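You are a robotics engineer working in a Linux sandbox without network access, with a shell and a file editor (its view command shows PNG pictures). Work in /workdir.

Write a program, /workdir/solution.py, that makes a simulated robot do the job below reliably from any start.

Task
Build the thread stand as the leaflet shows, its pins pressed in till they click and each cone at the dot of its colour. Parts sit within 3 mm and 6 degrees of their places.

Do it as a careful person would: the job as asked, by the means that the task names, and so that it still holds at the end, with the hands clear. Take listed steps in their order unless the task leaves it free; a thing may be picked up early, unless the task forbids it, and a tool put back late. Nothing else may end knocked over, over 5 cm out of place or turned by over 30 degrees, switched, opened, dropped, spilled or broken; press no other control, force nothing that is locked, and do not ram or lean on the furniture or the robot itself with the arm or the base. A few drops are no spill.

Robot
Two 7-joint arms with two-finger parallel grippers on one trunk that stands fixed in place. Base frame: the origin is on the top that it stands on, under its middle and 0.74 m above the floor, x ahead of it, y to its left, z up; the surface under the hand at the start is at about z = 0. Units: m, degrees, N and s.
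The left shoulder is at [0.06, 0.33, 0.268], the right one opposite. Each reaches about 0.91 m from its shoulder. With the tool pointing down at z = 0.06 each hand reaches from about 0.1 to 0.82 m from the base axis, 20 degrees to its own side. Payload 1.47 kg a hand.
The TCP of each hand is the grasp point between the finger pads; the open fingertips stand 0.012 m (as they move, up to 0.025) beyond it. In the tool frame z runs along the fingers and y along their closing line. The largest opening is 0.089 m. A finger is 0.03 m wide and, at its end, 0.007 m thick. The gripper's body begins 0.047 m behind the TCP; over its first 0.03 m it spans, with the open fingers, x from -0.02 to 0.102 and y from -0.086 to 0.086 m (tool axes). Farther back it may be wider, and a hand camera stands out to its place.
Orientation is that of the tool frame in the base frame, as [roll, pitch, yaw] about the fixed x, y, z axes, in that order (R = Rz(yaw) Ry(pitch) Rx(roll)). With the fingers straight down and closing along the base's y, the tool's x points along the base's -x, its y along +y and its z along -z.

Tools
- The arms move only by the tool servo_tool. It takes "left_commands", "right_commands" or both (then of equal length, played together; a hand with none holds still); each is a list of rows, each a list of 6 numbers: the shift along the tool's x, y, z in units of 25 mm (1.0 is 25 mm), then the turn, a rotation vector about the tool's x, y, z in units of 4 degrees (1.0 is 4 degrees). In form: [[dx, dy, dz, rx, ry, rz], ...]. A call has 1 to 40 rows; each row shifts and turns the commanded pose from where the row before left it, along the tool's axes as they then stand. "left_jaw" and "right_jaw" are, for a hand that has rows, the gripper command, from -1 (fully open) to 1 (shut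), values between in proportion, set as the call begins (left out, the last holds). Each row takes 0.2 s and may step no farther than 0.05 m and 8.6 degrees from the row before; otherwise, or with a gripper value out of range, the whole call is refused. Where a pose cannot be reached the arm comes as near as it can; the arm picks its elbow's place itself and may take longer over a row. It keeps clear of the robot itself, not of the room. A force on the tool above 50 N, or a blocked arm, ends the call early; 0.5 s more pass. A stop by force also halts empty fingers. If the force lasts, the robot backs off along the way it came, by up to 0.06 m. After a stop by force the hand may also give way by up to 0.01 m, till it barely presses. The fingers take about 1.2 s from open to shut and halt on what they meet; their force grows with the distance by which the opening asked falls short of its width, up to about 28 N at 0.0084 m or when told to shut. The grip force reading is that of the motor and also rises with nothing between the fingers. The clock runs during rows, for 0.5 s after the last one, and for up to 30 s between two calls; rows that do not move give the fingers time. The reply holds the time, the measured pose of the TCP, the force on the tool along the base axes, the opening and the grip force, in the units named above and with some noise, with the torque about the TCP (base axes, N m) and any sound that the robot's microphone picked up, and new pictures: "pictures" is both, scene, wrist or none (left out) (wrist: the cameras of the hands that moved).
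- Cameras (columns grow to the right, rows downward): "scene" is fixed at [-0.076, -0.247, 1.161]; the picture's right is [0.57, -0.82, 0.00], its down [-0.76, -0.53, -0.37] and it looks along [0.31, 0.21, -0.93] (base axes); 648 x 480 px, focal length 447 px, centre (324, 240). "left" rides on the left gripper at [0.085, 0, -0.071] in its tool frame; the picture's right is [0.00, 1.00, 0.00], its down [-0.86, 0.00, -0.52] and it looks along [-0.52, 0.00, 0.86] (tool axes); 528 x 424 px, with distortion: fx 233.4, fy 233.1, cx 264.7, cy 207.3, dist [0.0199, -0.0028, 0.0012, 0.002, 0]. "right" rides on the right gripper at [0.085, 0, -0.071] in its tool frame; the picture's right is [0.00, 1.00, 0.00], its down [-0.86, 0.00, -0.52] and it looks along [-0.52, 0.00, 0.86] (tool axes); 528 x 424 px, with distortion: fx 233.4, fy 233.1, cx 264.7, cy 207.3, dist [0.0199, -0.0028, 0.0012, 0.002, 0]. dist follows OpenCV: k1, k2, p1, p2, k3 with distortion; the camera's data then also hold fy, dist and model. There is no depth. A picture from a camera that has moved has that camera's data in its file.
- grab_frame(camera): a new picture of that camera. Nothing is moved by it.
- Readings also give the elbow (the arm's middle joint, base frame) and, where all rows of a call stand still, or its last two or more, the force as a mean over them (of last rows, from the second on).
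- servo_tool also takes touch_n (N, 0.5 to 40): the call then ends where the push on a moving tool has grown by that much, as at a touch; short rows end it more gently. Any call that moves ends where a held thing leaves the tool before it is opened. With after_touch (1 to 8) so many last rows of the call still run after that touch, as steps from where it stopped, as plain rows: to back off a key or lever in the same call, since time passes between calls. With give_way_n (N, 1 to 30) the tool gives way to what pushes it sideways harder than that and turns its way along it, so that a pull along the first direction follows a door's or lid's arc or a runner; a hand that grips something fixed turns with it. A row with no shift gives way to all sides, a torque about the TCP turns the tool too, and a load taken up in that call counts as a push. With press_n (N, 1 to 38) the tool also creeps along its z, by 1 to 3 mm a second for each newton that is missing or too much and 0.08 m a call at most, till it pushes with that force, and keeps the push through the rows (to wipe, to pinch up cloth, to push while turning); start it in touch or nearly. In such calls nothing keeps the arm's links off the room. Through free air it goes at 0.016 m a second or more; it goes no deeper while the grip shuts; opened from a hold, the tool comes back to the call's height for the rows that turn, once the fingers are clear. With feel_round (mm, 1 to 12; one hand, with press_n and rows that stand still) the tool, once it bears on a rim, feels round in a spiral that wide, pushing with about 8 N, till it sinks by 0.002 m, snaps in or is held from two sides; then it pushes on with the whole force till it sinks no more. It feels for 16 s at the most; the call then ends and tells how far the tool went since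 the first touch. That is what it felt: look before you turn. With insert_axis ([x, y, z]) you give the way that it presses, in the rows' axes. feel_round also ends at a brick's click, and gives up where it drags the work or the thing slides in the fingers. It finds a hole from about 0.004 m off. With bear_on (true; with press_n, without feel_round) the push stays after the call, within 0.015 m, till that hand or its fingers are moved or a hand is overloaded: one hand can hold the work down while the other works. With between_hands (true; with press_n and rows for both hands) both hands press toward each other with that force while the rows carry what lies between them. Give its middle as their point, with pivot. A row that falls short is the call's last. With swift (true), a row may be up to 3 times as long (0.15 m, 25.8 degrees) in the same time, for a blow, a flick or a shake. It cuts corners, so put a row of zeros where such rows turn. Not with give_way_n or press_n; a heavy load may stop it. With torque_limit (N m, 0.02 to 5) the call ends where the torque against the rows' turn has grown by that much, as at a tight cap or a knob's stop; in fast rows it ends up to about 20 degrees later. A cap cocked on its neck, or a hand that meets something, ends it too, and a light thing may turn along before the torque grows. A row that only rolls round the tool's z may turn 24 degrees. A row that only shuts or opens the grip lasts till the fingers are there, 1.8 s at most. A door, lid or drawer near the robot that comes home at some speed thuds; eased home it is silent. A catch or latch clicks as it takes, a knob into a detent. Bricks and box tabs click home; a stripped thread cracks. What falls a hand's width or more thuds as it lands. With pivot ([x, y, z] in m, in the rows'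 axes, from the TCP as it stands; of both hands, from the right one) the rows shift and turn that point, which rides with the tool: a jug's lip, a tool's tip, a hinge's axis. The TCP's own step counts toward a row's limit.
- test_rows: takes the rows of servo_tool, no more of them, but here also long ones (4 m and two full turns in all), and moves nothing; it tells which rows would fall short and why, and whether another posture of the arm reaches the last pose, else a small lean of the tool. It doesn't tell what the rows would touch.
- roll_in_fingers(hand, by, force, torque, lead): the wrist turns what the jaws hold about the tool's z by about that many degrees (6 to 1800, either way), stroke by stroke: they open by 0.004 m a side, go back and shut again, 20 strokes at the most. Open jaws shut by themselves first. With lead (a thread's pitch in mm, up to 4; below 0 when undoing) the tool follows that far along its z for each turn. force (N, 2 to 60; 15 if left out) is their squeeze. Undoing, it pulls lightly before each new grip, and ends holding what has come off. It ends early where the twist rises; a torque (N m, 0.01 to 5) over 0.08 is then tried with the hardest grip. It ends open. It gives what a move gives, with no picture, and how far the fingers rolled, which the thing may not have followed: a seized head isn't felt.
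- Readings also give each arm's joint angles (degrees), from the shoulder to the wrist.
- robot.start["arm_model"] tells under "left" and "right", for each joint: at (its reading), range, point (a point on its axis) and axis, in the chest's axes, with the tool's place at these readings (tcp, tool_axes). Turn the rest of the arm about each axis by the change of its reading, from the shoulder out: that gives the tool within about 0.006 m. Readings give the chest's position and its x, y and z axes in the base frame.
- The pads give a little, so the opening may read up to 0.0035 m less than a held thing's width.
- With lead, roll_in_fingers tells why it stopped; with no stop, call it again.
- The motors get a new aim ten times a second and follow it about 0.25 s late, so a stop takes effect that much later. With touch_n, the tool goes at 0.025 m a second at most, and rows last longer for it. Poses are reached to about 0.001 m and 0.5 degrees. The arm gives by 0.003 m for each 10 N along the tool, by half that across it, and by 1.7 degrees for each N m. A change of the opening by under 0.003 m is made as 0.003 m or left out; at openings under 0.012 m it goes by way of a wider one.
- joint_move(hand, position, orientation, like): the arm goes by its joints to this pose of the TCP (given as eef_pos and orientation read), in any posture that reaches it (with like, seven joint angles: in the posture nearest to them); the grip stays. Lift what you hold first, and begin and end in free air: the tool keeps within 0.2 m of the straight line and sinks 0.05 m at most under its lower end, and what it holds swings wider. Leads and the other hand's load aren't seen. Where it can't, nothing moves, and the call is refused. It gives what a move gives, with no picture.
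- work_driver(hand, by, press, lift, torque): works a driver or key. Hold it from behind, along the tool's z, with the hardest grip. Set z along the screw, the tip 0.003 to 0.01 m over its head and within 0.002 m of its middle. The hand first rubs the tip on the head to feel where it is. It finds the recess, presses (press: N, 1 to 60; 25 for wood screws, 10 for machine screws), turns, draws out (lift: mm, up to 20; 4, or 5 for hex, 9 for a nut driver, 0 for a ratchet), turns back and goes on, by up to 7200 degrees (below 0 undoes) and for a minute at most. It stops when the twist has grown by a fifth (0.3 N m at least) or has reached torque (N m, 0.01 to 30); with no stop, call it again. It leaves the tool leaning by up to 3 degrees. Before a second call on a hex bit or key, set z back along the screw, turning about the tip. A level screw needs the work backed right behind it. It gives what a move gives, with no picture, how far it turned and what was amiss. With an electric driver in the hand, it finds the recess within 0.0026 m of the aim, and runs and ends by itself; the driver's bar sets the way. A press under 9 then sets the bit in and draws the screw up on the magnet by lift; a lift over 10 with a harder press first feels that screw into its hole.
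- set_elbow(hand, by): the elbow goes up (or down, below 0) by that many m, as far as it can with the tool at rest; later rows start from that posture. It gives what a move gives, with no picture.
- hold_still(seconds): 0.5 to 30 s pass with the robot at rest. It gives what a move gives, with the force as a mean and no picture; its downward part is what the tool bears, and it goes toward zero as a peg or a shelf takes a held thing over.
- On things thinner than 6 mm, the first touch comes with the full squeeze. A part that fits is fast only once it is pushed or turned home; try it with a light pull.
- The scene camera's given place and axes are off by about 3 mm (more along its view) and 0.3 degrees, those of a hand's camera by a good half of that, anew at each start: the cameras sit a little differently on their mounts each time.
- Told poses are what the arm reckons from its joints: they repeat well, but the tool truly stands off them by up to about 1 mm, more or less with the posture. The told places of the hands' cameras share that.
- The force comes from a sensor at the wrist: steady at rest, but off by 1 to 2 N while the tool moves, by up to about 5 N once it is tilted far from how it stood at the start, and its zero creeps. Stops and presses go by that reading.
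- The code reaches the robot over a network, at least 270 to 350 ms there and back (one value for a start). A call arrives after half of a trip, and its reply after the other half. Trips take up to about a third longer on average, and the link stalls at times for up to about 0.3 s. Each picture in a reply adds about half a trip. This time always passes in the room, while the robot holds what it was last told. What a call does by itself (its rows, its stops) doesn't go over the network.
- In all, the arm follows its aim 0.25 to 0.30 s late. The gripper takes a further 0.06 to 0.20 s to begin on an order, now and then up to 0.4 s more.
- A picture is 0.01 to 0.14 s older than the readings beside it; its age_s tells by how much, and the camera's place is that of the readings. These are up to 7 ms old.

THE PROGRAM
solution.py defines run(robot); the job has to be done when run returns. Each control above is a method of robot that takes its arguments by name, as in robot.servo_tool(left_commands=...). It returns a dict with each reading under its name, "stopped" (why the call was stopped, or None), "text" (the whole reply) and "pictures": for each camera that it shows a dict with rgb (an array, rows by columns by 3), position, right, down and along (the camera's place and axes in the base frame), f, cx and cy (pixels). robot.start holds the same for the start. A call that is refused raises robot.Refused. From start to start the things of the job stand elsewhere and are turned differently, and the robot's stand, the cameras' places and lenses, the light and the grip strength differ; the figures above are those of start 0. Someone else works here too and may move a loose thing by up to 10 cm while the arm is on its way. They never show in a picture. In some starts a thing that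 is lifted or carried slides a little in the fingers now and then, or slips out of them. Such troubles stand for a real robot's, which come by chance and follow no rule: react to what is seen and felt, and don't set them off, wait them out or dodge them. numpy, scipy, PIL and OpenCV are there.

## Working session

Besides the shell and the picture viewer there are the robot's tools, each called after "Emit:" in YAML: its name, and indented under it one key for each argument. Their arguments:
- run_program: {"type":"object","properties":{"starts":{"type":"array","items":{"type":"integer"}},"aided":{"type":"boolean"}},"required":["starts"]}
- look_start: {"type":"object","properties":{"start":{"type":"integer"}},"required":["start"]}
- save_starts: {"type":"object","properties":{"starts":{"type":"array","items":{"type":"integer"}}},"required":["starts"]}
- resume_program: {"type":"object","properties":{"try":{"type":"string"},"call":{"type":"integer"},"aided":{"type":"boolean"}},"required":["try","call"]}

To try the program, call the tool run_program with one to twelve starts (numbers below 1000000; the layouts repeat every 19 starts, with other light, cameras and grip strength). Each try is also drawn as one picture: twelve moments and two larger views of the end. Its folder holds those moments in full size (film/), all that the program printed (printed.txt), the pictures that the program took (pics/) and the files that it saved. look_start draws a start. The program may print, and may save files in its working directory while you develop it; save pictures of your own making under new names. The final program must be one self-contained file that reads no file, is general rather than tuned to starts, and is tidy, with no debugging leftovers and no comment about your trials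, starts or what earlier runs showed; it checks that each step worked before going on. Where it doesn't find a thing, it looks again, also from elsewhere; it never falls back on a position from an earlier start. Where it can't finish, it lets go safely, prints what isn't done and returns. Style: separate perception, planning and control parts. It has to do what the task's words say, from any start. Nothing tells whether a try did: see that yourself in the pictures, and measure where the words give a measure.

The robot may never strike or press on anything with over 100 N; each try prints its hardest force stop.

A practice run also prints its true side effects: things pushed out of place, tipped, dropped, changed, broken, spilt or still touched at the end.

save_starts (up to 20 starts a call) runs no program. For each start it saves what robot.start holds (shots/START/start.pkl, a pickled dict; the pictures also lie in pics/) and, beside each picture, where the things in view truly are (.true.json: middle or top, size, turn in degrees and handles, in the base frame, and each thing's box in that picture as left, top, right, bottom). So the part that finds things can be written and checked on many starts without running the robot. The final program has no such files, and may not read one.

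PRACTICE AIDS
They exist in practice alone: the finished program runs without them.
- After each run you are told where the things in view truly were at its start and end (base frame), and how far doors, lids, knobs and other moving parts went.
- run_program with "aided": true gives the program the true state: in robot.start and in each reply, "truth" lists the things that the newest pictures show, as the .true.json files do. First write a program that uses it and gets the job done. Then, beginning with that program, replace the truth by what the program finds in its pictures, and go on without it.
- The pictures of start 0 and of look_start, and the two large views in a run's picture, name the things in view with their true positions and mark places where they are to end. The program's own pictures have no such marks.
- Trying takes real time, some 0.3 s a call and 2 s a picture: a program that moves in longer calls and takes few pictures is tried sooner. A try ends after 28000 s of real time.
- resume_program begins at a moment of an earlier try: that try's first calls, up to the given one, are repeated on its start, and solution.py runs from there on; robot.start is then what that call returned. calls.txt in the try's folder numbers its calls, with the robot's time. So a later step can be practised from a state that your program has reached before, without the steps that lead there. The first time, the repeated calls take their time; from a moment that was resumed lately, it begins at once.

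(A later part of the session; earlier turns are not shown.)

Emit:
run_program:
  starts: [190,191,192,193,194,195,196,197,198,199,200,201]

```text
start 190: the program ran to its end; ended at 1066 s after 497 calls; force stops 0; side effects: none; picture: runs/031_start190/film.png
truly, at the start (base frame, m): thread stand base middle [0.245, -0.028, 0.024], turned -18.0 degrees; felt pad middle [0.245, 0.32, 0.013], turned -90.0 degrees; cone holder middle [0.42, 0.365, 0.029], turned -90.0 degrees; blue overlocking cone middle [0.142, -0.42, 0.022], turned -79.0 degrees; felt pad middle [0.245, 0.21, 0.013], turned -90.0 degrees; cone holder middle [0.42, 0.298, 0.029], turned -90.0 degrees; green overlocking cone middle [0.375, -0.415, 0.064], turned -90.0 degrees; felt pad middle [0.333, 0.32, 0.013], turned -90.0 degrees; cone holder middle [0.474, 0.454, 0.02], turned -111.0 degrees; red overlocking cone middle [0.265, -0.315, 0.064], turned -90.0 degrees; felt pad middle [0.333, 0.21, 0.013], turned -90.0 degrees; cone holder middle [0.42, 0.164, 0.029], turned -90.0 degrees; yellow overlocking cone middle [0.378, -0.345, 0.064], turned 93.0 degrees; guide mast middle [0.49, -0.385, 0.109], turned -90.0 degrees; thread guide middle [0.266, -0.526, 0.022], turned 18.0 degrees; spool pin middle [0.5, 0.365, 0.057], turned -90.0 degrees
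truly, at the end (base frame, m): thread stand base middle [0.245, -0.028, 0.024], turned -18.0 degrees; felt pad middle [0.375, -0.064, 0.021], turned -150.0 degrees; blue overlocking cone middle [0.119, 0.02, 0.08], turned -22.0 degrees; felt pad middle [0.118, 0.021, 0.021], turned -10.0 degrees; green overlocking cone middle [0.195, -0.005, 0.08], turned -28.0 degrees; felt pad middle [0.299, -0.039, 0.021], turned -145.0 degrees; red overlocking cone middle [0.299, -0.04, 0.08], turned -68.0 degrees; felt pad middle [0.194, -0.005, 0.021], turned -128.0 degrees; yellow overlocking cone middle [0.374, -0.063, 0.08], turned 113.0 degrees; guide mast middle [0.247, -0.022, 0.117], turned -19.0 degrees; thread guide middle [0.247, -0.021, 0.214], turned 162.0 degrees; cone board middle [0.365, -0.405, 0.02], turned -90.0 degrees; thread stand leaflet middle [0.652, 0.312, 0.133], turned -90.0 degrees; pin board middle [0.364, 0.265, 0.019], turned -90.0 degrees
spool pin 1: done
spool pin 2: done
spool pin 3: done
spool pin 4: done
felt pad 1: the felt pad has slipped out of the left hand
felt pad 1: done
felt pad 2: done
felt pad 3: done
felt pad 4: done
cone holder 1: done
cone holder 2: done
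cone holder 3: done
cone holder 4: done
cone 1: done
cone 2: done
cone 3: done
cone 4: done
mast: done
guide: done
The thread stand is built.

start 191: the program ran to its end; ended at 983 s after 452 calls; force stops 0; side effects: none; picture: runs/031_start191/film.png
truly, at the start (base frame, m): thread stand base middle [0.302, -0.102, 0.024], turned -17.0 degrees; felt pad middle [0.245, 0.27, 0.013], turned -90.0 degrees; cone holder middle [0.42, 0.315, 0.029], turned -90.0 degrees; blue overlocking cone middle [0.2, -0.485, 0.064], turned -161.0 degrees; felt pad middle [0.245, 0.16, 0.013], turned -90.0 degrees; cone holder middle [0.42, 0.248, 0.029], turned -90.0 degrees; green overlocking cone middle [0.345, -0.503, 0.064], turned 37.0 degrees; felt pad middle [0.333, 0.27, 0.013], turned -90.0 degrees; cone holder middle [0.471, 0.413, 0.02], turned -160.0 degrees; red overlocking cone middle [0.23, -0.368, 0.064], turned -47.0 degrees; felt pad middle [0.333, 0.16, 0.013], turned -90.0 degrees; cone holder middle [0.42, 0.114, 0.029], turned -90.0 degrees; yellow overlocking cone middle [0.387, -0.391, 0.064], turned 0.0 degrees; guide mast middle [0.481, -0.434, 0.109], turned -88.0 degrees; thread guide middle [0.338, -0.588, 0.022], turned 174.0 degrees; spool pin middle [0.5, 0.315, 0.057], turned -90.0 degrees
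truly, at the end (base frame, m): thread stand base middle [0.302, -0.102, 0.024], turned -17.0 degrees; felt pad middle [0.433, -0.137, 0.021], turned 11.0 degrees; blue overlocking cone middle [0.175, -0.056, 0.08], turned -78.0 degrees; felt pad middle [0.174, -0.057, 0.021], turned -156.0 degrees; green overlocking cone middle [0.251, -0.081, 0.08], turned 99.0 degrees; felt pad middle [0.356, -0.112, 0.021], turned -148.0 degrees; red overlocking cone middle [0.356, -0.112, 0.08], turned -6.0 degrees; felt pad middle [0.251, -0.079, 0.021], turned -144.0 degrees; yellow overlocking cone middle [0.432, -0.135, 0.08], turned 42.0 degrees; guide mast middle [0.304, -0.097, 0.117], turned -17.0 degrees; thread guide middle [0.304, -0.096, 0.214], turned 163.0 degrees; thread stand leaflet middle [0.64, 0.275, 0.133], turned -90.0 degrees; pin board middle [0.366, 0.215, 0.019], turned -90.0 degrees; cone board middle [0.356, -0.457, 0.02], turned -88.0 degrees
spool pin 1: done
spool pin 2: done
spool pin 3: done
spool pin 4: done
felt pad 1: done
felt pad 2: done
felt pad 3: done
felt pad 4: done
cone holder 1: the cone holder is not between the fingers
cone holder 1: done
cone holder 2: done
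cone holder 3: done
cone holder 4: done
cone 1: done
cone 2: done
cone 3: done
cone 4: done
mast: done
guide: done
The thread stand is built.

start 192: the program ran to its end; ended at 1233 s after 573 calls; force stops 0; side effects: none; picture: runs/031_start192/film.png
truly, at the start (base frame, m): thread stand base middle [0.282, -0.069, 0.024], turned 139.0 degrees; felt pad middle [0.245, 0.32, 0.013], turned -90.0 degrees; cone holder middle [0.42, 0.365, 0.029], turned -90.0 degrees; blue overlocking cone middle [0.205, -0.422, 0.064], turned 26.0 degrees; felt pad middle [0.245, 0.21, 0.013], turned -90.0 degrees; cone holder middle [0.494, 0.461, 0.02], turned -133.0 degrees; green overlocking cone middle [0.329, -0.419, 0.064], turned -59.0 degrees; felt pad middle [0.333, 0.32, 0.013], turned -90.0 degrees; cone holder middle [0.42, 0.231, 0.029], turned -90.0 degrees; red overlocking cone middle [0.256, -0.314, 0.064], turned -89.0 degrees; felt pad middle [0.333, 0.21, 0.013], turned -90.0 degrees; cone holder middle [0.42, 0.164, 0.029], turned -90.0 degrees; yellow overlocking cone middle [0.389, -0.329, 0.064], turned -136.0 degrees; guide mast middle [0.482, -0.38, 0.109], turned -89.0 degrees; thread guide middle [0.301, -0.59, 0.013], turned 9.0 degrees; spool pin middle [0.5, 0.365, 0.057], turned -90.0 degrees
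truly, at the end (base frame, m): thread stand base middle [0.282, -0.069, 0.024], turned 139.0 degrees; felt pad middle [0.236, -0.038, 0.021], turned 170.0 degrees; cone holder middle [0.236, -0.037, 0.049], turned -127.0 degrees; blue overlocking cone middle [0.38, -0.162, 0.08], turned 65.0 degrees; felt pad middle [0.32, -0.11, 0.021], turned -63.0 degrees; green overlocking cone middle [0.32, -0.109, 0.08], turned -40.0 degrees; felt pad middle [0.177, 0.014, 0.021], turned 154.0 degrees; red overlocking cone middle [0.237, -0.036, 0.08], turned -50.0 degrees; felt pad middle [0.381, -0.163, 0.021], turned -112.0 degrees; yellow overlocking cone middle [0.175, 0.016, 0.08], turned -77.0 degrees; guide mast middle [0.278, -0.074, 0.117], turned -41.0 degrees; thread guide middle [0.279, -0.074, 0.214], turned -41.0 degrees; thread stand leaflet middle [0.644, 0.308, 0.133], turned -90.0 degrees; cone board middle [0.358, -0.402, 0.02], turned -89.0 degrees; pin board middle [0.364, 0.265, 0.019], turned -90.0 degrees
spool pin 1: the left hand did not get where it should (stopped in row 3 (left hand): the force on the tool changed by as much as was asked; the commanded pose now lies on the row's line, as far along as the tool got)
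spool pin 1: done
spool pin 2: the left hand did not get where it should (stopped in row 6 (left hand): the force on the tool changed by as much as was asked; the commanded pose now lies on the row's line, as far along as the tool got)
spool pin 2: done
spool pin 3: done
spool pin 4: done
felt pad 1: done
felt pad 2: done
felt pad 3: the felt pad has slipped out of the left hand
felt pad 3: done
felt pad 4: done
cone holder 1: done
cone holder 2: done
cone holder 3: done
cone holder 4: done
cone 1: done
cone 2: done
cone 3: done
cone 4: done
mast: done
guide: done
The thread stand is built.

start 193: the program ran to its end; ended at 1093 s after 513 calls; force stops 0; side effects: none; picture: runs/031_start193/film.png
truly, at the start (base frame, m): thread stand base middle [0.276, -0.054, 0.024], turned -19.0 degrees; felt pad middle [0.195, 0.27, 0.013], turned -90.0 degrees; cone holder middle [0.377, 0.407, 0.02], turned 1.0 degrees; blue overlocking cone middle [0.108, -0.449, 0.055], turned 94.0 degrees; felt pad middle [0.195, 0.16, 0.013], turned -90.0 degrees; cone holder middle [0.37, 0.248, 0.029], turned -90.0 degrees; green overlocking cone middle [0.295, -0.474, 0.064], turned 6.0 degrees; felt pad middle [0.283, 0.27, 0.013], turned -90.0 degrees; cone holder middle [0.37, 0.181, 0.029], turned -90.0 degrees; red overlocking cone middle [0.215, -0.365, 0.064], turned -90.0 degrees; felt pad middle [0.283, 0.16, 0.013], turned -90.0 degrees; cone holder middle [0.37, 0.114, 0.029], turned -90.0 degrees; yellow overlocking cone middle [0.31, -0.374, 0.064], turned 3.0 degrees; guide mast middle [0.44, -0.435, 0.109], turned -90.0 degrees; thread guide middle [0.315, -0.556, 0.023], turned 0.0 degrees; spool pin middle [0.45, 0.315, 0.057],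 turned -90.0 degrees
truly, at the end (base frame, m): thread stand base middle [0.276, -0.054, 0.024], turned -19.0 degrees; felt pad middle [0.406, -0.091, 0.021], turned 147.0 degrees; blue overlocking cone middle [0.15, -0.006, 0.08], turned 115.0 degrees; felt pad middle [0.151, -0.005, 0.021], turned -129.0 degrees; green overlocking cone middle [0.227, -0.031, 0.08], turned 87.0 degrees; felt pad middle [0.331, -0.065, 0.021], turned -128.0 degrees; red overlocking cone middle [0.331, -0.066, 0.08], turned -28.0 degrees; felt pad middle [0.226, -0.03, 0.021], turned -107.0 degrees; yellow overlocking cone middle [0.407, -0.091, 0.08], turned 7.0 degrees; guide mast middle [0.279, -0.049, 0.117], turned -19.0 degrees; thread guide middle [0.279, -0.048, 0.214], turned 161.0 degrees; thread stand leaflet middle [0.59, 0.275, 0.133], turned -90.0 degrees; cone board middle [0.315, -0.455, 0.02], turned -90.0 degrees; pin board middle [0.315, 0.215, 0.019], turned -90.0 degrees
spool pin 1: done
spool pin 2: done
spool pin 3: done
spool pin 4: done
felt pad 1: the felt pad has slipped out of the left hand
felt pad 1: done
felt pad 2: the felt pad has slipped out of the left hand
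felt pad 2: done
felt pad 3: done
felt pad 4: done
cone holder 1: done
cone holder 2: done
cone holder 3: done
cone holder 4: done
cone 1: done
cone 2: done
cone 3: done
cone 4: done
mast: done
guide: done
The thread stand is built.

start 194: the program ran to its end; ended at 1015 s after 480 calls; force stops 0; side effects: none; picture: runs/031_start194/film.png
truly, at the start (base frame, m): thread stand base middle [0.283, 0.1, 0.024], turned -27.0 degrees; felt pad middle [0.245, 0.52, 0.013], turned -90.0 degrees; cone holder middle [0.491, 0.648, 0.02], turned 57.0 degrees; blue overlocking cone middle [0.116, -0.177, 0.055], turned 108.0 degrees; felt pad middle [0.245, 0.41, 0.013], turned -90.0 degrees; cone holder middle [0.42, 0.498, 0.029], turned -90.0 degrees; green overlocking cone middle [0.375, -0.215, 0.064], turned -90.0 degrees; felt pad middle [0.333, 0.52, 0.013], turned -90.0 degrees; cone holder middle [0.42, 0.431, 0.029], turned -90.0 degrees; red overlocking cone middle [0.234, -0.11, 0.064], turned 77.0 degrees; felt pad middle [0.333, 0.41, 0.013], turned -90.0 degrees; cone holder middle [0.42, 0.364, 0.029], turned -90.0 degrees; yellow overlocking cone middle [0.3, -0.193, 0.064], turned 94.0 degrees; guide mast middle [0.49, -0.185, 0.109], turned -90.0 degrees; thread guide middle [0.365, -0.306, 0.023], turned 0.0 degrees; spool pin middle [0.5, 0.565, 0.057], turned -90.0 degrees
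truly, at the end (base frame, m): thread stand base middle [0.283, 0.1, 0.024], turned -27.0 degrees; felt pad middle [0.406, 0.043, 0.021], turned -136.0 degrees; blue overlocking cone middle [0.167, 0.167, 0.08], turned -59.0 degrees; felt pad middle [0.165, 0.167, 0.021], turned -148.0 degrees; green overlocking cone middle [0.237, 0.131, 0.08], turned -36.0 degrees; felt pad middle [0.334, 0.081, 0.021], turned 178.0 degrees; red overlocking cone middle [0.335, 0.08, 0.08], turned 70.0 degrees; felt pad middle [0.237, 0.13, 0.021], turned -158.0 degrees; yellow overlocking cone middle [0.406, 0.044, 0.08], turned 87.0 degrees; guide mast middle [0.285, 0.105, 0.117], turned 153.0 degrees; thread guide middle [0.286, 0.105, 0.214], turned -27.0 degrees; pin board middle [0.366, 0.465, 0.019], turned -90.0 degrees
spool pin 1: done
spool pin 2: done
spool pin 3: done
spool pin 4: done
felt pad 1: the felt pad has slipped out of the left hand
felt pad 1: done
felt pad 2: done
felt pad 3: done
felt pad 4: done
cone holder 1: done
cone holder 2: the cone holder is not between the fingers
cone holder 2: done
cone holder 3: done
cone holder 4: done
cone 1: done
cone 2: done
cone 3: done
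cone 4: done
mast: done
guide: done
The thread stand is built.

start 195: the program ran to its end; ended at 977 s after 449 calls; force stops 0; side effects: none; picture: runs/031_start195/film.png
truly, at the start (base frame, m): thread stand base middle [0.273, -0.044, 0.024], turned 15.0 degrees; felt pad middle [0.245, 0.32, 0.013], turned -90.0 degrees; cone holder middle [0.42, 0.365, 0.029], turned -90.0 degrees; blue overlocking cone middle [0.266, -0.428, 0.064], turned 119.0 degrees; felt pad middle [0.245, 0.21, 0.013], turned -90.0 degrees; cone holder middle [0.451, 0.505, 0.02], turned 170.0 degrees; green overlocking cone middle [0.356, -0.443, 0.064], turned -107.0 degrees; felt pad middle [0.333, 0.32, 0.013], turned -90.0 degrees; cone holder middle [0.42, 0.231, 0.029], turned -90.0 degrees; red overlocking cone middle [0.228, -0.186, 0.022], turned 0.0 degrees; felt pad middle [0.333, 0.21, 0.013], turned -90.0 degrees; cone holder middle [0.42, 0.164, 0.029], turned -90.0 degrees; yellow overlocking cone middle [0.386, -0.301, 0.064], turned -9.0 degrees; guide mast middle [0.49, -0.385, 0.109], turned -90.0 degrees; thread guide middle [0.365, -0.506, 0.023], turned 0.0 degrees; spool pin middle [0.5, 0.365, 0.057], turned -90.0 degrees
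truly, at the end (base frame, m): thread stand base middle [0.273, -0.044, 0.024], turned 15.0 degrees; felt pad middle [0.402, -0.004, 0.021], turned -177.0 degrees; blue overlocking cone middle [0.141, -0.072, 0.08], turned -166.0 degrees; felt pad middle [0.141, -0.073, 0.021], turned -155.0 degrees; green overlocking cone middle [0.218, -0.052, 0.08], turned -32.0 degrees; felt pad middle [0.325, -0.025, 0.021], turned -135.0 degrees; red overlocking cone middle [0.324, -0.023, 0.08], turned 3.0 degrees; felt pad middle [0.218, -0.053, 0.021], turned -135.0 degrees; yellow overlocking cone middle [0.403, -0.002, 0.08], turned 66.0 degrees; guide mast middle [0.272, -0.038, 0.117], turned 15.0 degrees; thread guide middle [0.272, -0.038, 0.214], turned 15.0 degrees; thread stand leaflet middle [0.64, 0.325, 0.133], turned -90.0 degrees; cone board middle [0.365, -0.405, 0.02], turned -90.0 degrees; pin board middle [0.365, 0.265, 0.019], turned -90.0 degrees
spool pin 1: done
spool pin 2: done
spool pin 3: done
spool pin 4: done
felt pad 1: done
felt pad 2: done
felt pad 3: done
felt pad 4: done
cone holder 1: done
cone holder 2: done
cone holder 3: done
cone holder 4: done
cone 1: done
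cone 2: done
cone 3: done
cone 4: done
mast: done
guide: done
The thread stand is built.

start 196: the program ran to its end; ended at 985 s after 448 calls; force stops 0; side effects: none; picture: runs/031_start196/film.png
truly, at the start (base frame, m): thread stand base middle [0.278, -0.123, 0.024], turned 79.0 degrees; felt pad middle [0.245, 0.27, 0.013], turned -90.0 degrees; cone holder middle [0.42, 0.315, 0.029], turned -90.0 degrees; felt pad middle [0.245, 0.16, 0.013], turned -90.0 degrees; cone holder middle [0.42, 0.248, 0.029], turned -90.0 degrees; green overlocking cone middle [0.308, -0.47, 0.064], turned 109.0 degrees; felt pad middle [0.333, 0.27, 0.013], turned -90.0 degrees; cone holder middle [0.428, 0.399, 0.02], turned 160.0 degrees; red overlocking cone middle [0.265, -0.365, 0.064], turned -90.0 degrees; felt pad middle [0.333, 0.16, 0.013], turned -90.0 degrees; cone holder middle [0.42, 0.114, 0.029], turned -90.0 degrees; yellow overlocking cone middle [0.396, -0.414, 0.064], turned -13.0 degrees; guide mast middle [0.49, -0.435, 0.109], turned -90.0 degrees; thread guide middle [0.365, -0.556, 0.023], turned 0.0 degrees; spool pin middle [0.5, 0.315, 0.057], turned -90.0 degrees; spool pin middle [0.5, 0.248, 0.057], turned -90.0 degrees
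truly, at the end (base frame, m): thread stand base middle [0.278, -0.123, 0.024], turned 79.0 degrees; felt pad middle [0.282, -0.068, 0.021], turned -131.0 degrees; blue overlocking cone middle [0.246, -0.255, 0.08], turned 86.0 degrees; felt pad middle [0.246, -0.255, 0.021], turned -152.0 degrees; cone holder middle [0.262, -0.177, 0.049], turned -127.0 degrees; green overlocking cone middle [0.481, -0.242, 0.022], turned -29.0 degrees; felt pad middle [0.299, 0.011, 0.021], turned -132.0 degrees; red overlocking cone middle [0.283, -0.067, 0.08], turned -32.0 degrees; felt pad middle [0.261, -0.175, 0.021], turned -148.0 degrees; yellow overlocking cone middle [0.298, 0.01, 0.08], turned 89.0 degrees; guide mast middle [0.272, -0.122, 0.117], turned -101.0 degrees; thread guide middle [0.272, -0.122, 0.214], turned 79.0 degrees; spool pin middle [0.262, -0.177, 0.066], turned -132.0 degrees; thread stand leaflet middle [0.653, 0.29, 0.133], turned -91.0 degrees; pin board middle [0.365, 0.215, 0.019], turned -90.0 degrees; cone board middle [0.365, -0.455, 0.02], turned -90.0 degrees
spool pin 1: done
spool pin 2: done
spool pin 3: done
spool pin 4: done
felt pad 1: done
felt pad 2: done
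felt pad 3: done
felt pad 4: done
cone holder 1: done
cone holder 2: done
cone holder 3: done
cone holder 4: done
cone 1: done
cone 2: done
cone 3: done
cone 4: done
mast: done
guide: done
The thread stand is built.

start 197: the program ran to its end; ended at 979 s after 458 calls; force stops 0; side effects: none; picture: runs/031_start197/film.png
truly, at the start (base frame, m): thread stand base middle [0.246, 0.03, 0.024], turned -157.0 degrees; felt pad middle [0.245, 0.37, 0.013], turned -90.0 degrees; cone holder middle [0.497, 0.489, 0.02], turned 92.0 degrees; blue overlocking cone middle [0.226, -0.355, 0.064], turned -154.0 degrees; felt pad middle [0.245, 0.26, 0.013], turned -90.0 degrees; cone holder middle [0.42, 0.348, 0.029], turned -90.0 degrees; green overlocking cone middle [0.375, -0.365, 0.064], turned -90.0 degrees; felt pad middle [0.333, 0.37, 0.013], turned -90.0 degrees; cone holder middle [0.42, 0.281, 0.029], turned -90.0 degrees; red overlocking cone middle [0.265, -0.265, 0.064], turned -90.0 degrees; felt pad middle [0.333, 0.26, 0.013], turned -90.0 degrees; cone holder middle [0.42, 0.214, 0.029], turned -90.0 degrees; yellow overlocking cone middle [0.354, -0.267, 0.064], turned 132.0 degrees; guide mast middle [0.49, -0.335, 0.109], turned -90.0 degrees; thread guide middle [0.365, -0.456, 0.023], turned 0.0 degrees; spool pin middle [0.5, 0.415, 0.057], turned -90.0 degrees
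truly, at the end (base frame, m): thread stand base middle [0.246, 0.03, 0.024], turned -157.0 degrees; felt pad middle [0.198, 0.003, 0.021], turned -145.0 degrees; blue overlocking cone middle [0.373, 0.076, 0.08], turned -152.0 degrees; felt pad middle [0.299, 0.044, 0.021], turned -69.0 degrees; green overlocking cone middle [0.298, 0.044, 0.08], turned -47.0 degrees; felt pad middle [0.125, -0.028, 0.021], turned 114.0 degrees; red overlocking cone middle [0.198, 0.004, 0.08], turned -28.0 degrees; felt pad middle [0.373, 0.077, 0.021], turned -106.0 degrees; yellow overlocking cone middle [0.124, -0.028, 0.08], turned -145.0 degrees; guide mast middle [0.249, 0.024, 0.117], turned 23.0 degrees; thread guide middle [0.249, 0.024, 0.214], turned 23.0 degrees; thread stand leaflet middle [0.64, 0.375, 0.133], turned -90.0 degrees; cone board middle [0.365, -0.355, 0.02], turned -90.0 degrees; pin board middle [0.363, 0.315, 0.019], turned -90.0 degrees
spool pin 1: done
spool pin 2: done
spool pin 3: done
spool pin 4: done
felt pad 1: done
felt pad 2: done
felt pad 3: done
felt pad 4: done
cone holder 1: done
cone holder 2: done
cone holder 3: done
cone holder 4: done
cone 1: done
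cone 2: done
cone 3: done
cone 4: done
mast: done
guide: done
The thread stand is built.

start 198: the program ran to its end; ended at 981 s after 462 calls; force stops 0; side effects: none; picture: runs/031_start198/film.png
truly, at the start (base frame, m): thread stand base middle [0.294, 0.09, 0.024], turned 160.0 degrees; felt pad middle [0.245, 0.52, 0.013], turned -90.0 degrees; cone holder middle [0.438, 0.634, 0.02], turned -2.0 degrees; felt pad middle [0.245, 0.41, 0.013], turned -90.0 degrees; cone holder middle [0.42, 0.498, 0.029], turned -90.0 degrees; green overlocking cone middle [0.293, -0.244, 0.064], turned -3.0 degrees; felt pad middle [0.333, 0.52, 0.013], turned -90.0 degrees; cone holder middle [0.42, 0.431, 0.029], turned -90.0 degrees; felt pad middle [0.333, 0.41, 0.013], turned -90.0 degrees; cone holder middle [0.42, 0.364, 0.029], turned -90.0 degrees; yellow overlocking cone middle [0.374, -0.168, 0.064], turned -165.0 degrees; guide mast middle [0.49, -0.185, 0.109], turned -90.0 degrees; thread guide middle [0.365, -0.306, 0.023], turned 0.0 degrees; spool pin middle [0.5, 0.565, 0.057], turned -90.0 degrees; spool pin middle [0.5, 0.498, 0.057], turned -90.0 degrees; spool pin middle [0.5, 0.431, 0.057], turned -90.0 degrees
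truly, at the end (base frame, m): thread stand base middle [0.294, 0.09, 0.024], turned 160.0 degrees; felt pad middle [0.24, 0.102, 0.021], turned 171.0 degrees; blue overlocking cone middle [0.42, 0.037, 0.08], turned 28.0 degrees; felt pad middle [0.345, 0.065, 0.021], turned -170.0 degrees; green overlocking cone middle [0.344, 0.067, 0.08], turned 38.0 degrees; felt pad middle [0.166, 0.129, 0.021], turned -143.0 degrees; red overlocking cone middle [0.24, 0.103, 0.08], turned -49.0 degrees; felt pad middle [0.419, 0.038, 0.021], turned -151.0 degrees; yellow overlocking cone middle [0.165, 0.13, 0.08], turned -84.0 degrees; guide mast middle [0.292, 0.084, 0.117], turned -20.0 degrees; thread guide middle [0.292, 0.084, 0.214], turned -20.0 degrees; pin board middle [0.365, 0.465, 0.019], turned -90.0 degrees
spool pin 1: done
spool pin 2: done
spool pin 3: done
spool pin 4: done
felt pad 1: done
felt pad 2: done
felt pad 3: done
felt pad 4: done
cone holder 1: done
cone holder 2: done
cone holder 3: done
cone holder 4: done
cone 1: done
cone 2: done
cone 3: done
cone 4: done
mast: done
guide: done
The thread stand is built.

start 199: the program ran to its end; ended at 1041 s after 482 calls; force stops 0; side effects: none; picture: runs/031_start199/film.png
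truly, at the start (base frame, m): thread stand base middle [0.304, 0.1, 0.024], turned 150.0 degrees; felt pad middle [0.245, 0.52, 0.013], turned -90.0 degrees; cone holder middle [0.455, 0.663, 0.02], turned 150.0 degrees; blue overlocking cone middle [0.109, -0.162, 0.055], turned -82.0 degrees; felt pad middle [0.245, 0.41, 0.013], turned -90.0 degrees; cone holder middle [0.42, 0.498, 0.029], turned -90.0 degrees; green overlocking cone middle [0.348, -0.218, 0.064], turned 98.0 degrees; felt pad middle [0.333, 0.52, 0.013], turned -90.0 degrees; cone holder middle [0.42, 0.431, 0.029], turned -90.0 degrees; red overlocking cone middle [0.265, -0.115, 0.064], turned -90.0 degrees; felt pad middle [0.333, 0.41, 0.013], turned -90.0 degrees; cone holder middle [0.42, 0.364, 0.029], turned -90.0 degrees; yellow overlocking cone middle [0.375, -0.115, 0.064], turned -90.0 degrees; guide mast middle [0.49, -0.185, 0.109], turned -90.0 degrees; thread guide middle [0.318, -0.334, 0.022], turned 156.0 degrees; spool pin middle [0.5, 0.565, 0.057], turned -90.0 degrees
truly, at the end (base frame, m): thread stand base middle [0.304, 0.1, 0.024], turned 150.0 degrees; felt pad middle [0.253, 0.122, 0.021], turned -179.0 degrees; blue overlocking cone middle [0.418, 0.03, 0.08], turned -131.0 degrees; felt pad middle [0.348, 0.068, 0.021], turned -138.0 degrees; green overlocking cone middle [0.349, 0.068, 0.08], turned 108.0 degrees; felt pad middle [0.184, 0.162, 0.021], turned 141.0 degrees; red overlocking cone middle [0.253, 0.122, 0.08], turned -39.0 degrees; felt pad middle [0.418, 0.028, 0.021], turned -99.0 degrees; yellow overlocking cone middle [0.183, 0.161, 0.08], turned -19.0 degrees; guide mast middle [0.301, 0.095, 0.117], turned 150.0 degrees; thread guide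 middle [0.301, 0.095, 0.214], turned 151.0 degrees; pin board middle [0.365, 0.465, 0.019], turned -90.0 degrees
spool pin 1: done
spool pin 2: done
spool pin 3: done
spool pin 4: done
felt pad 1: done
felt pad 2: the felt pad has slipped out of the left hand
felt pad 2: the felt pad is not between the fingers
felt pad 2: done
felt pad 3: done
felt pad 4: done
cone holder 1: done
cone holder 2: done
cone holder 3: done
cone holder 4: done
cone 1: done
cone 2: done
cone 3: done
cone 4: done
mast: done
guide: done
The thread stand is built.

start 200: the program ran to its end; ended at 1009 s after 480 calls; force stops 0; side effects: none; picture: runs/031_start200/film.png
truly, at the start (base frame, m): thread stand base middle [0.254, -0.017, 0.024], turned -150.0 degrees; cone holder middle [0.442, 0.54, 0.02], turned 70.0 degrees; blue overlocking cone middle [0.201, -0.393, 0.064], turned 175.0 degrees; felt pad middle [0.195, 0.26, 0.013], turned -90.0 degrees; cone holder middle [0.37, 0.348, 0.029], turned -90.0 degrees; green overlocking cone middle [0.288, -0.382, 0.064], turned 29.0 degrees; felt pad middle [0.283, 0.37, 0.013], turned -90.0 degrees; cone holder middle [0.367, 0.497, 0.02], turned 133.0 degrees; red overlocking cone middle [0.175, -0.264, 0.064], turned -28.0 degrees; felt pad middle [0.283, 0.26, 0.013], turned -90.0 degrees; cone holder middle [0.37, 0.214, 0.029], turned -90.0 degrees; yellow overlocking cone middle [0.331, -0.28, 0.064], turned -41.0 degrees; guide mast middle [0.436, -0.339, 0.109], turned -91.0 degrees; thread guide middle [0.309, -0.458, 0.023], turned -1.0 degrees; spool pin middle [0.45, 0.415, 0.057], turned -90.0 degrees; spool pin middle [0.45, 0.348, 0.057], turned -90.0 degrees
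truly, at the end (base frame, m): thread stand base middle [0.254, -0.017, 0.024], turned -150.0 degrees; felt pad middle [0.208, -0.049, 0.021], turned -161.0 degrees; blue overlocking cone middle [0.374, 0.046, 0.08], turned -136.0 degrees; felt pad middle [0.305, 0.006, 0.021], turned -79.0 degrees; green overlocking cone middle [0.304, 0.006, 0.08], turned 78.0 degrees; felt pad middle [0.139, -0.09, 0.021], turned -142.0 degrees; red overlocking cone middle [0.208, -0.048, 0.08], turned -98.0 degrees; felt pad middle [0.374, 0.046, 0.021], turned -139.0 degrees; yellow overlocking cone middle [0.139, -0.089, 0.08], turned -16.0 degrees; guide mast middle [0.256, -0.022, 0.117], turned 30.0 degrees; thread guide middle [0.256, -0.021, 0.214], turned 30.0 degrees; thread stand leaflet middle [0.59, 0.375, 0.133], turned -90.0 degrees; pin board middle [0.314, 0.314, 0.019], turned -90.0 degrees; cone board middle [0.311, -0.357, 0.02], turned -91.0 degrees
spool pin 1: done
spool pin 2: done
spool pin 3: done
spool pin 4: done
felt pad 1: done
felt pad 2: done
felt pad 3: done
felt pad 4: the felt pad has slipped out of the left hand
felt pad 4: done
cone holder 1: done
cone holder 2: done
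cone holder 3: done
cone holder 4: done
cone 1: done
cone 2: done
cone 3: done
cone 4: done
mast: done
guide: done
The thread stand is built.

start 201: the program ran to its end; ended at 954 s after 441 calls; force stops 0; side effects: none; picture: runs/031_start201/film.png
truly, at the start (base frame, m): thread stand base middle [0.25, -0.121, 0.024], turned -98.0 degrees; felt pad middle [0.245, 0.27, 0.013], turned -90.0 degrees; cone holder middle [0.449, 0.408, 0.02], turned 10.0 degrees; blue overlocking cone middle [0.245, -0.482, 0.064], turned 124.0 degrees; felt pad middle [0.245, 0.16, 0.013], turned -90.0 degrees; cone holder middle [0.42, 0.248, 0.029], turned -90.0 degrees; green overlocking cone middle [0.339, -0.487, 0.064], turned -164.0 degrees; felt pad middle [0.333, 0.27, 0.013], turned -90.0 degrees; cone holder middle [0.42, 0.181, 0.029], turned -90.0 degrees; red overlocking cone middle [0.265, -0.365, 0.064], turned -90.0 degrees; felt pad middle [0.333, 0.16, 0.013], turned -90.0 degrees; cone holder middle [0.42, 0.114, 0.029], turned -90.0 degrees; yellow overlocking cone middle [0.412, -0.355, 0.064], turned 25.0 degrees; guide mast middle [0.49, -0.435, 0.109], turned -90.0 degrees; thread guide middle [0.275, -0.576, 0.022], turned -171.0 degrees; spool pin middle [0.5, 0.315, 0.057], turned -90.0 degrees
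truly, at the end (base frame, m): thread stand base middle [0.25, -0.121, 0.024], turned -98.0 degrees; felt pad middle [0.249, -0.176, 0.021], turned -149.0 degrees; blue overlocking cone middle [0.274, 0.01, 0.08], turned -134.0 degrees; felt pad middle [0.274, 0.012, 0.021], turned 171.0 degrees; green overlocking cone middle [0.263, -0.069, 0.08], turned -102.0 degrees; felt pad middle [0.237, -0.255, 0.021], turned -70.0 degrees; red overlocking cone middle [0.248, -0.177, 0.08], turned -48.0 degrees; felt pad middle [0.263, -0.068, 0.021], turned -147.0 degrees; yellow overlocking cone middle [0.236, -0.255, 0.08], turned -52.0 degrees; guide mast middle [0.256, -0.122, 0.117], turned -98.0 degrees; thread guide middle [0.256, -0.122, 0.214], turned 82.0 degrees; thread stand leaflet middle [0.64, 0.275, 0.133], turned -90.0 degrees; pin board middle [0.363, 0.215, 0.019], turned -90.0 degrees; cone board middle [0.365, -0.455, 0.02], turned -90.0 degrees
spool pin 1: done
spool pin 2: done
spool pin 3: done
spool pin 4: done
felt pad 1: done
felt pad 2: done
felt pad 3: done
felt pad 4: done
cone holder 1: done
cone holder 2: done
cone holder 3: done
cone holder 4: done
cone 1: done
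cone 2: done
cone 3: done
cone 4: done
mast: done
guide: done
The thread stand is built.
```

```bash
cd /workdir
cmp solution.py dev/final031.py && echo same; ls runs/031_start196/pics/*.png | sed 's/.*\///' | sort -n | tail -75 | tr '\n' ' '; cat dev/pics.py; tail -150 runs/031_start196/calls.txt | awk '{printf "%s:%s:%s ", $1,$2,substr($4,1,5)}'
```

```text
same
320_left.png 321_left.png 328_left.png 329_left.png 331_left.png 332_left.png 333_left.png 337_left.png 339_left.png 340_left.png 341_left.png 348_left.png 349_left.png 356_right.png 357_right.png 358_right.png 363_right.png 365_right.png 366_right.png 367_right.png 373_right.png 374_right.png 382_right.png 383_right.png 384_right.png 388_right.png 390_right.png 391_right.png 392_right.png 399_right.png 400_right.png 402_right.png 403_right.png 404_right.png 409_right.png 411_right.png 412_right.png 413_right.png 420_right.png 421_right.png 423_right.png 424_right.png 425_right.png 429_right.png 431_right.png 432_right.png 433_right.png 440_right.png 441_right.png 443_right.png 444_right.png 445_right.png 449_right.png 459_right.png 460_left.png 461_right.png 462_left.png 463_right.png 464_left.png 469_right.png 470_left.png 472_right.png 473_right.png 476_right.png 477_right.png 478_right.png 483_right.png 486_right.png 487_left.png 488_right.png 489_left.png 490_right.png 491_left.png 497_right.png 498_right.png import sys, json
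from PIL import Image, ImageDraw
d='/workdir/runs/'+sys.argv[1]+'/pics/'
import glob,os
lo,hi=int(sys.argv[2]),int(sys.argv[3])
names=[os.path.basename(f)[:-4] for f in sorted(glob.glob(d+'*.png')) if lo<=int(os.path.basename(f)[:3])<=hi]
cols=int(sys.argv[4]) if len(sys.argv)>4 else 4
sc=float(sys.argv[5]) if len(sys.argv)>5 else 0.75
W,H=int(528*sc),int(424*sc)
im=Image.new('RGB',(W*cols,H*((len(names)+cols-1)//cols)))
for i,n in enumerate(names):
    p=Image.open(d+n+'.png').convert('RGB').resize((W,H)); ImageDraw.Draw(p).text((5,5),n,fill=(255,255,0))
    im.paste(p,((i%cols)*W,(i//cols)*H))
    j=json.load(open(d+n+'.json')); print(n,[round(x,3) for x in j['position']],end='; ')
im.save('/workdir/view/a.png')
299:654.6:servo 300:659.0:servo 301:660.7:servo 302:662.8:servo 303:664.9:servo 304:668.9:joint 305:670.5:joint 306:672.0:joint 307:673.5:joint 308:675.0:joint 309:677.0:joint 310:679.0:servo 311:680.8:servo 312:684.5:servo 313:686.8:servo 314:689.3:servo 315:692.6:joint 316:693.9:servo 317:695.3:servo 318:696.5:servo 319:698.4:servo 320:700.3:servo 321:702.2:servo 322:703.4:servo 323:705.9:servo 324:710.5:servo 325:712.2:servo 326:714.1:servo 327:715.8:servo 328:718.9:joint 329:720.4:joint 330:722.1:joint 331:723.6:joint 332:725.2:joint 333:727.0:joint 334:728.4:servo 335:730.1:servo 336:733.7:servo 337:736.0:servo 338:738.4:servo 339:741.5:joint 340:743.6:servo 341:744.9:servo 342:746.2:servo 343:748.1:servo 344:750.0:servo 345:751.8:servo 346:752.9:servo 347:755.4:servo 348:760.0:servo 349:762.1:servo 350:764.0:servo 351:765.7:servo 352:768.2:joint 353:769.5:servo 354:771.2:servo 355:774.8:servo 356:777.1:servo 357:779.4:servo 358:782.5:joint 359:785.1:joint 360:787.2:servo 361:788.6:servo 362:789.9:servo 363:791.8:servo 364:793.6:servo 365:795.7:servo 366:796.8:servo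 367:799.2:servo 368:803.8:servo 369:805.5:servo 370:807.4:servo 371:809.2:servo 372:812.6:joint 373:814.7:servo 374:816.4:servo 375:819.9:servo 376:822.2:servo 377:824.5:servo 378:827.9:joint 379:830.1:servo 380:831.4:servo 381:832.7:servo 382:834.6:servo 383:836.5:servo 384:838.4:servo 385:839.5:servo 386:842.0:servo 387:846.5:servo 388:848.2:servo 389:850.4:servo 390:852.1:servo 391:856.0:joint 392:857.9:servo 393:859.7:servo 394:863.6:servo 395:865.9:servo 396:868.2:servo 397:870.7:joint 398:872.1:servo 399:875.6:servo 400:889.4:joint 401:890.9:joint 402:892.3:joint 403:894.5:joint 404:896.0:joint 405:897.6:joint 406:899.6:joint 407:900.9:servo 408:902.4:servo 409:904.2:servo 410:905.8:servo 411:907.6:servo 412:909.1:servo 413:911.5:servo 414:912.6:servo 415:915.2:servo 416:917.4:servo 417:918.7:servo 418:920.2:servo 419:923.1:servo 420:925.0:servo 421:926.7:servo 422:928.9:joint 423:931.8:joint 424:934.4:servo 425:936.5:servo 426:940.3:servo 427:942.6:servo 428:944.9:servo 429:947.4:joint 430:948.7:servo 431:950.0:servo 432:951.9:joint 433:953.2:servo 434:954.7:servo 435:956.5:servo 436:958.1:servo 437:960.0:servo 438:961.5:servo 439:963.8:servo 440:964.8:servo 441:967.4:servo 442:968.6:servo 443:970.3:servo 444:972.2:servo 445:974.0:servo 446:978.0:joint 447:981.7:joint 448:984.6:joint 
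```

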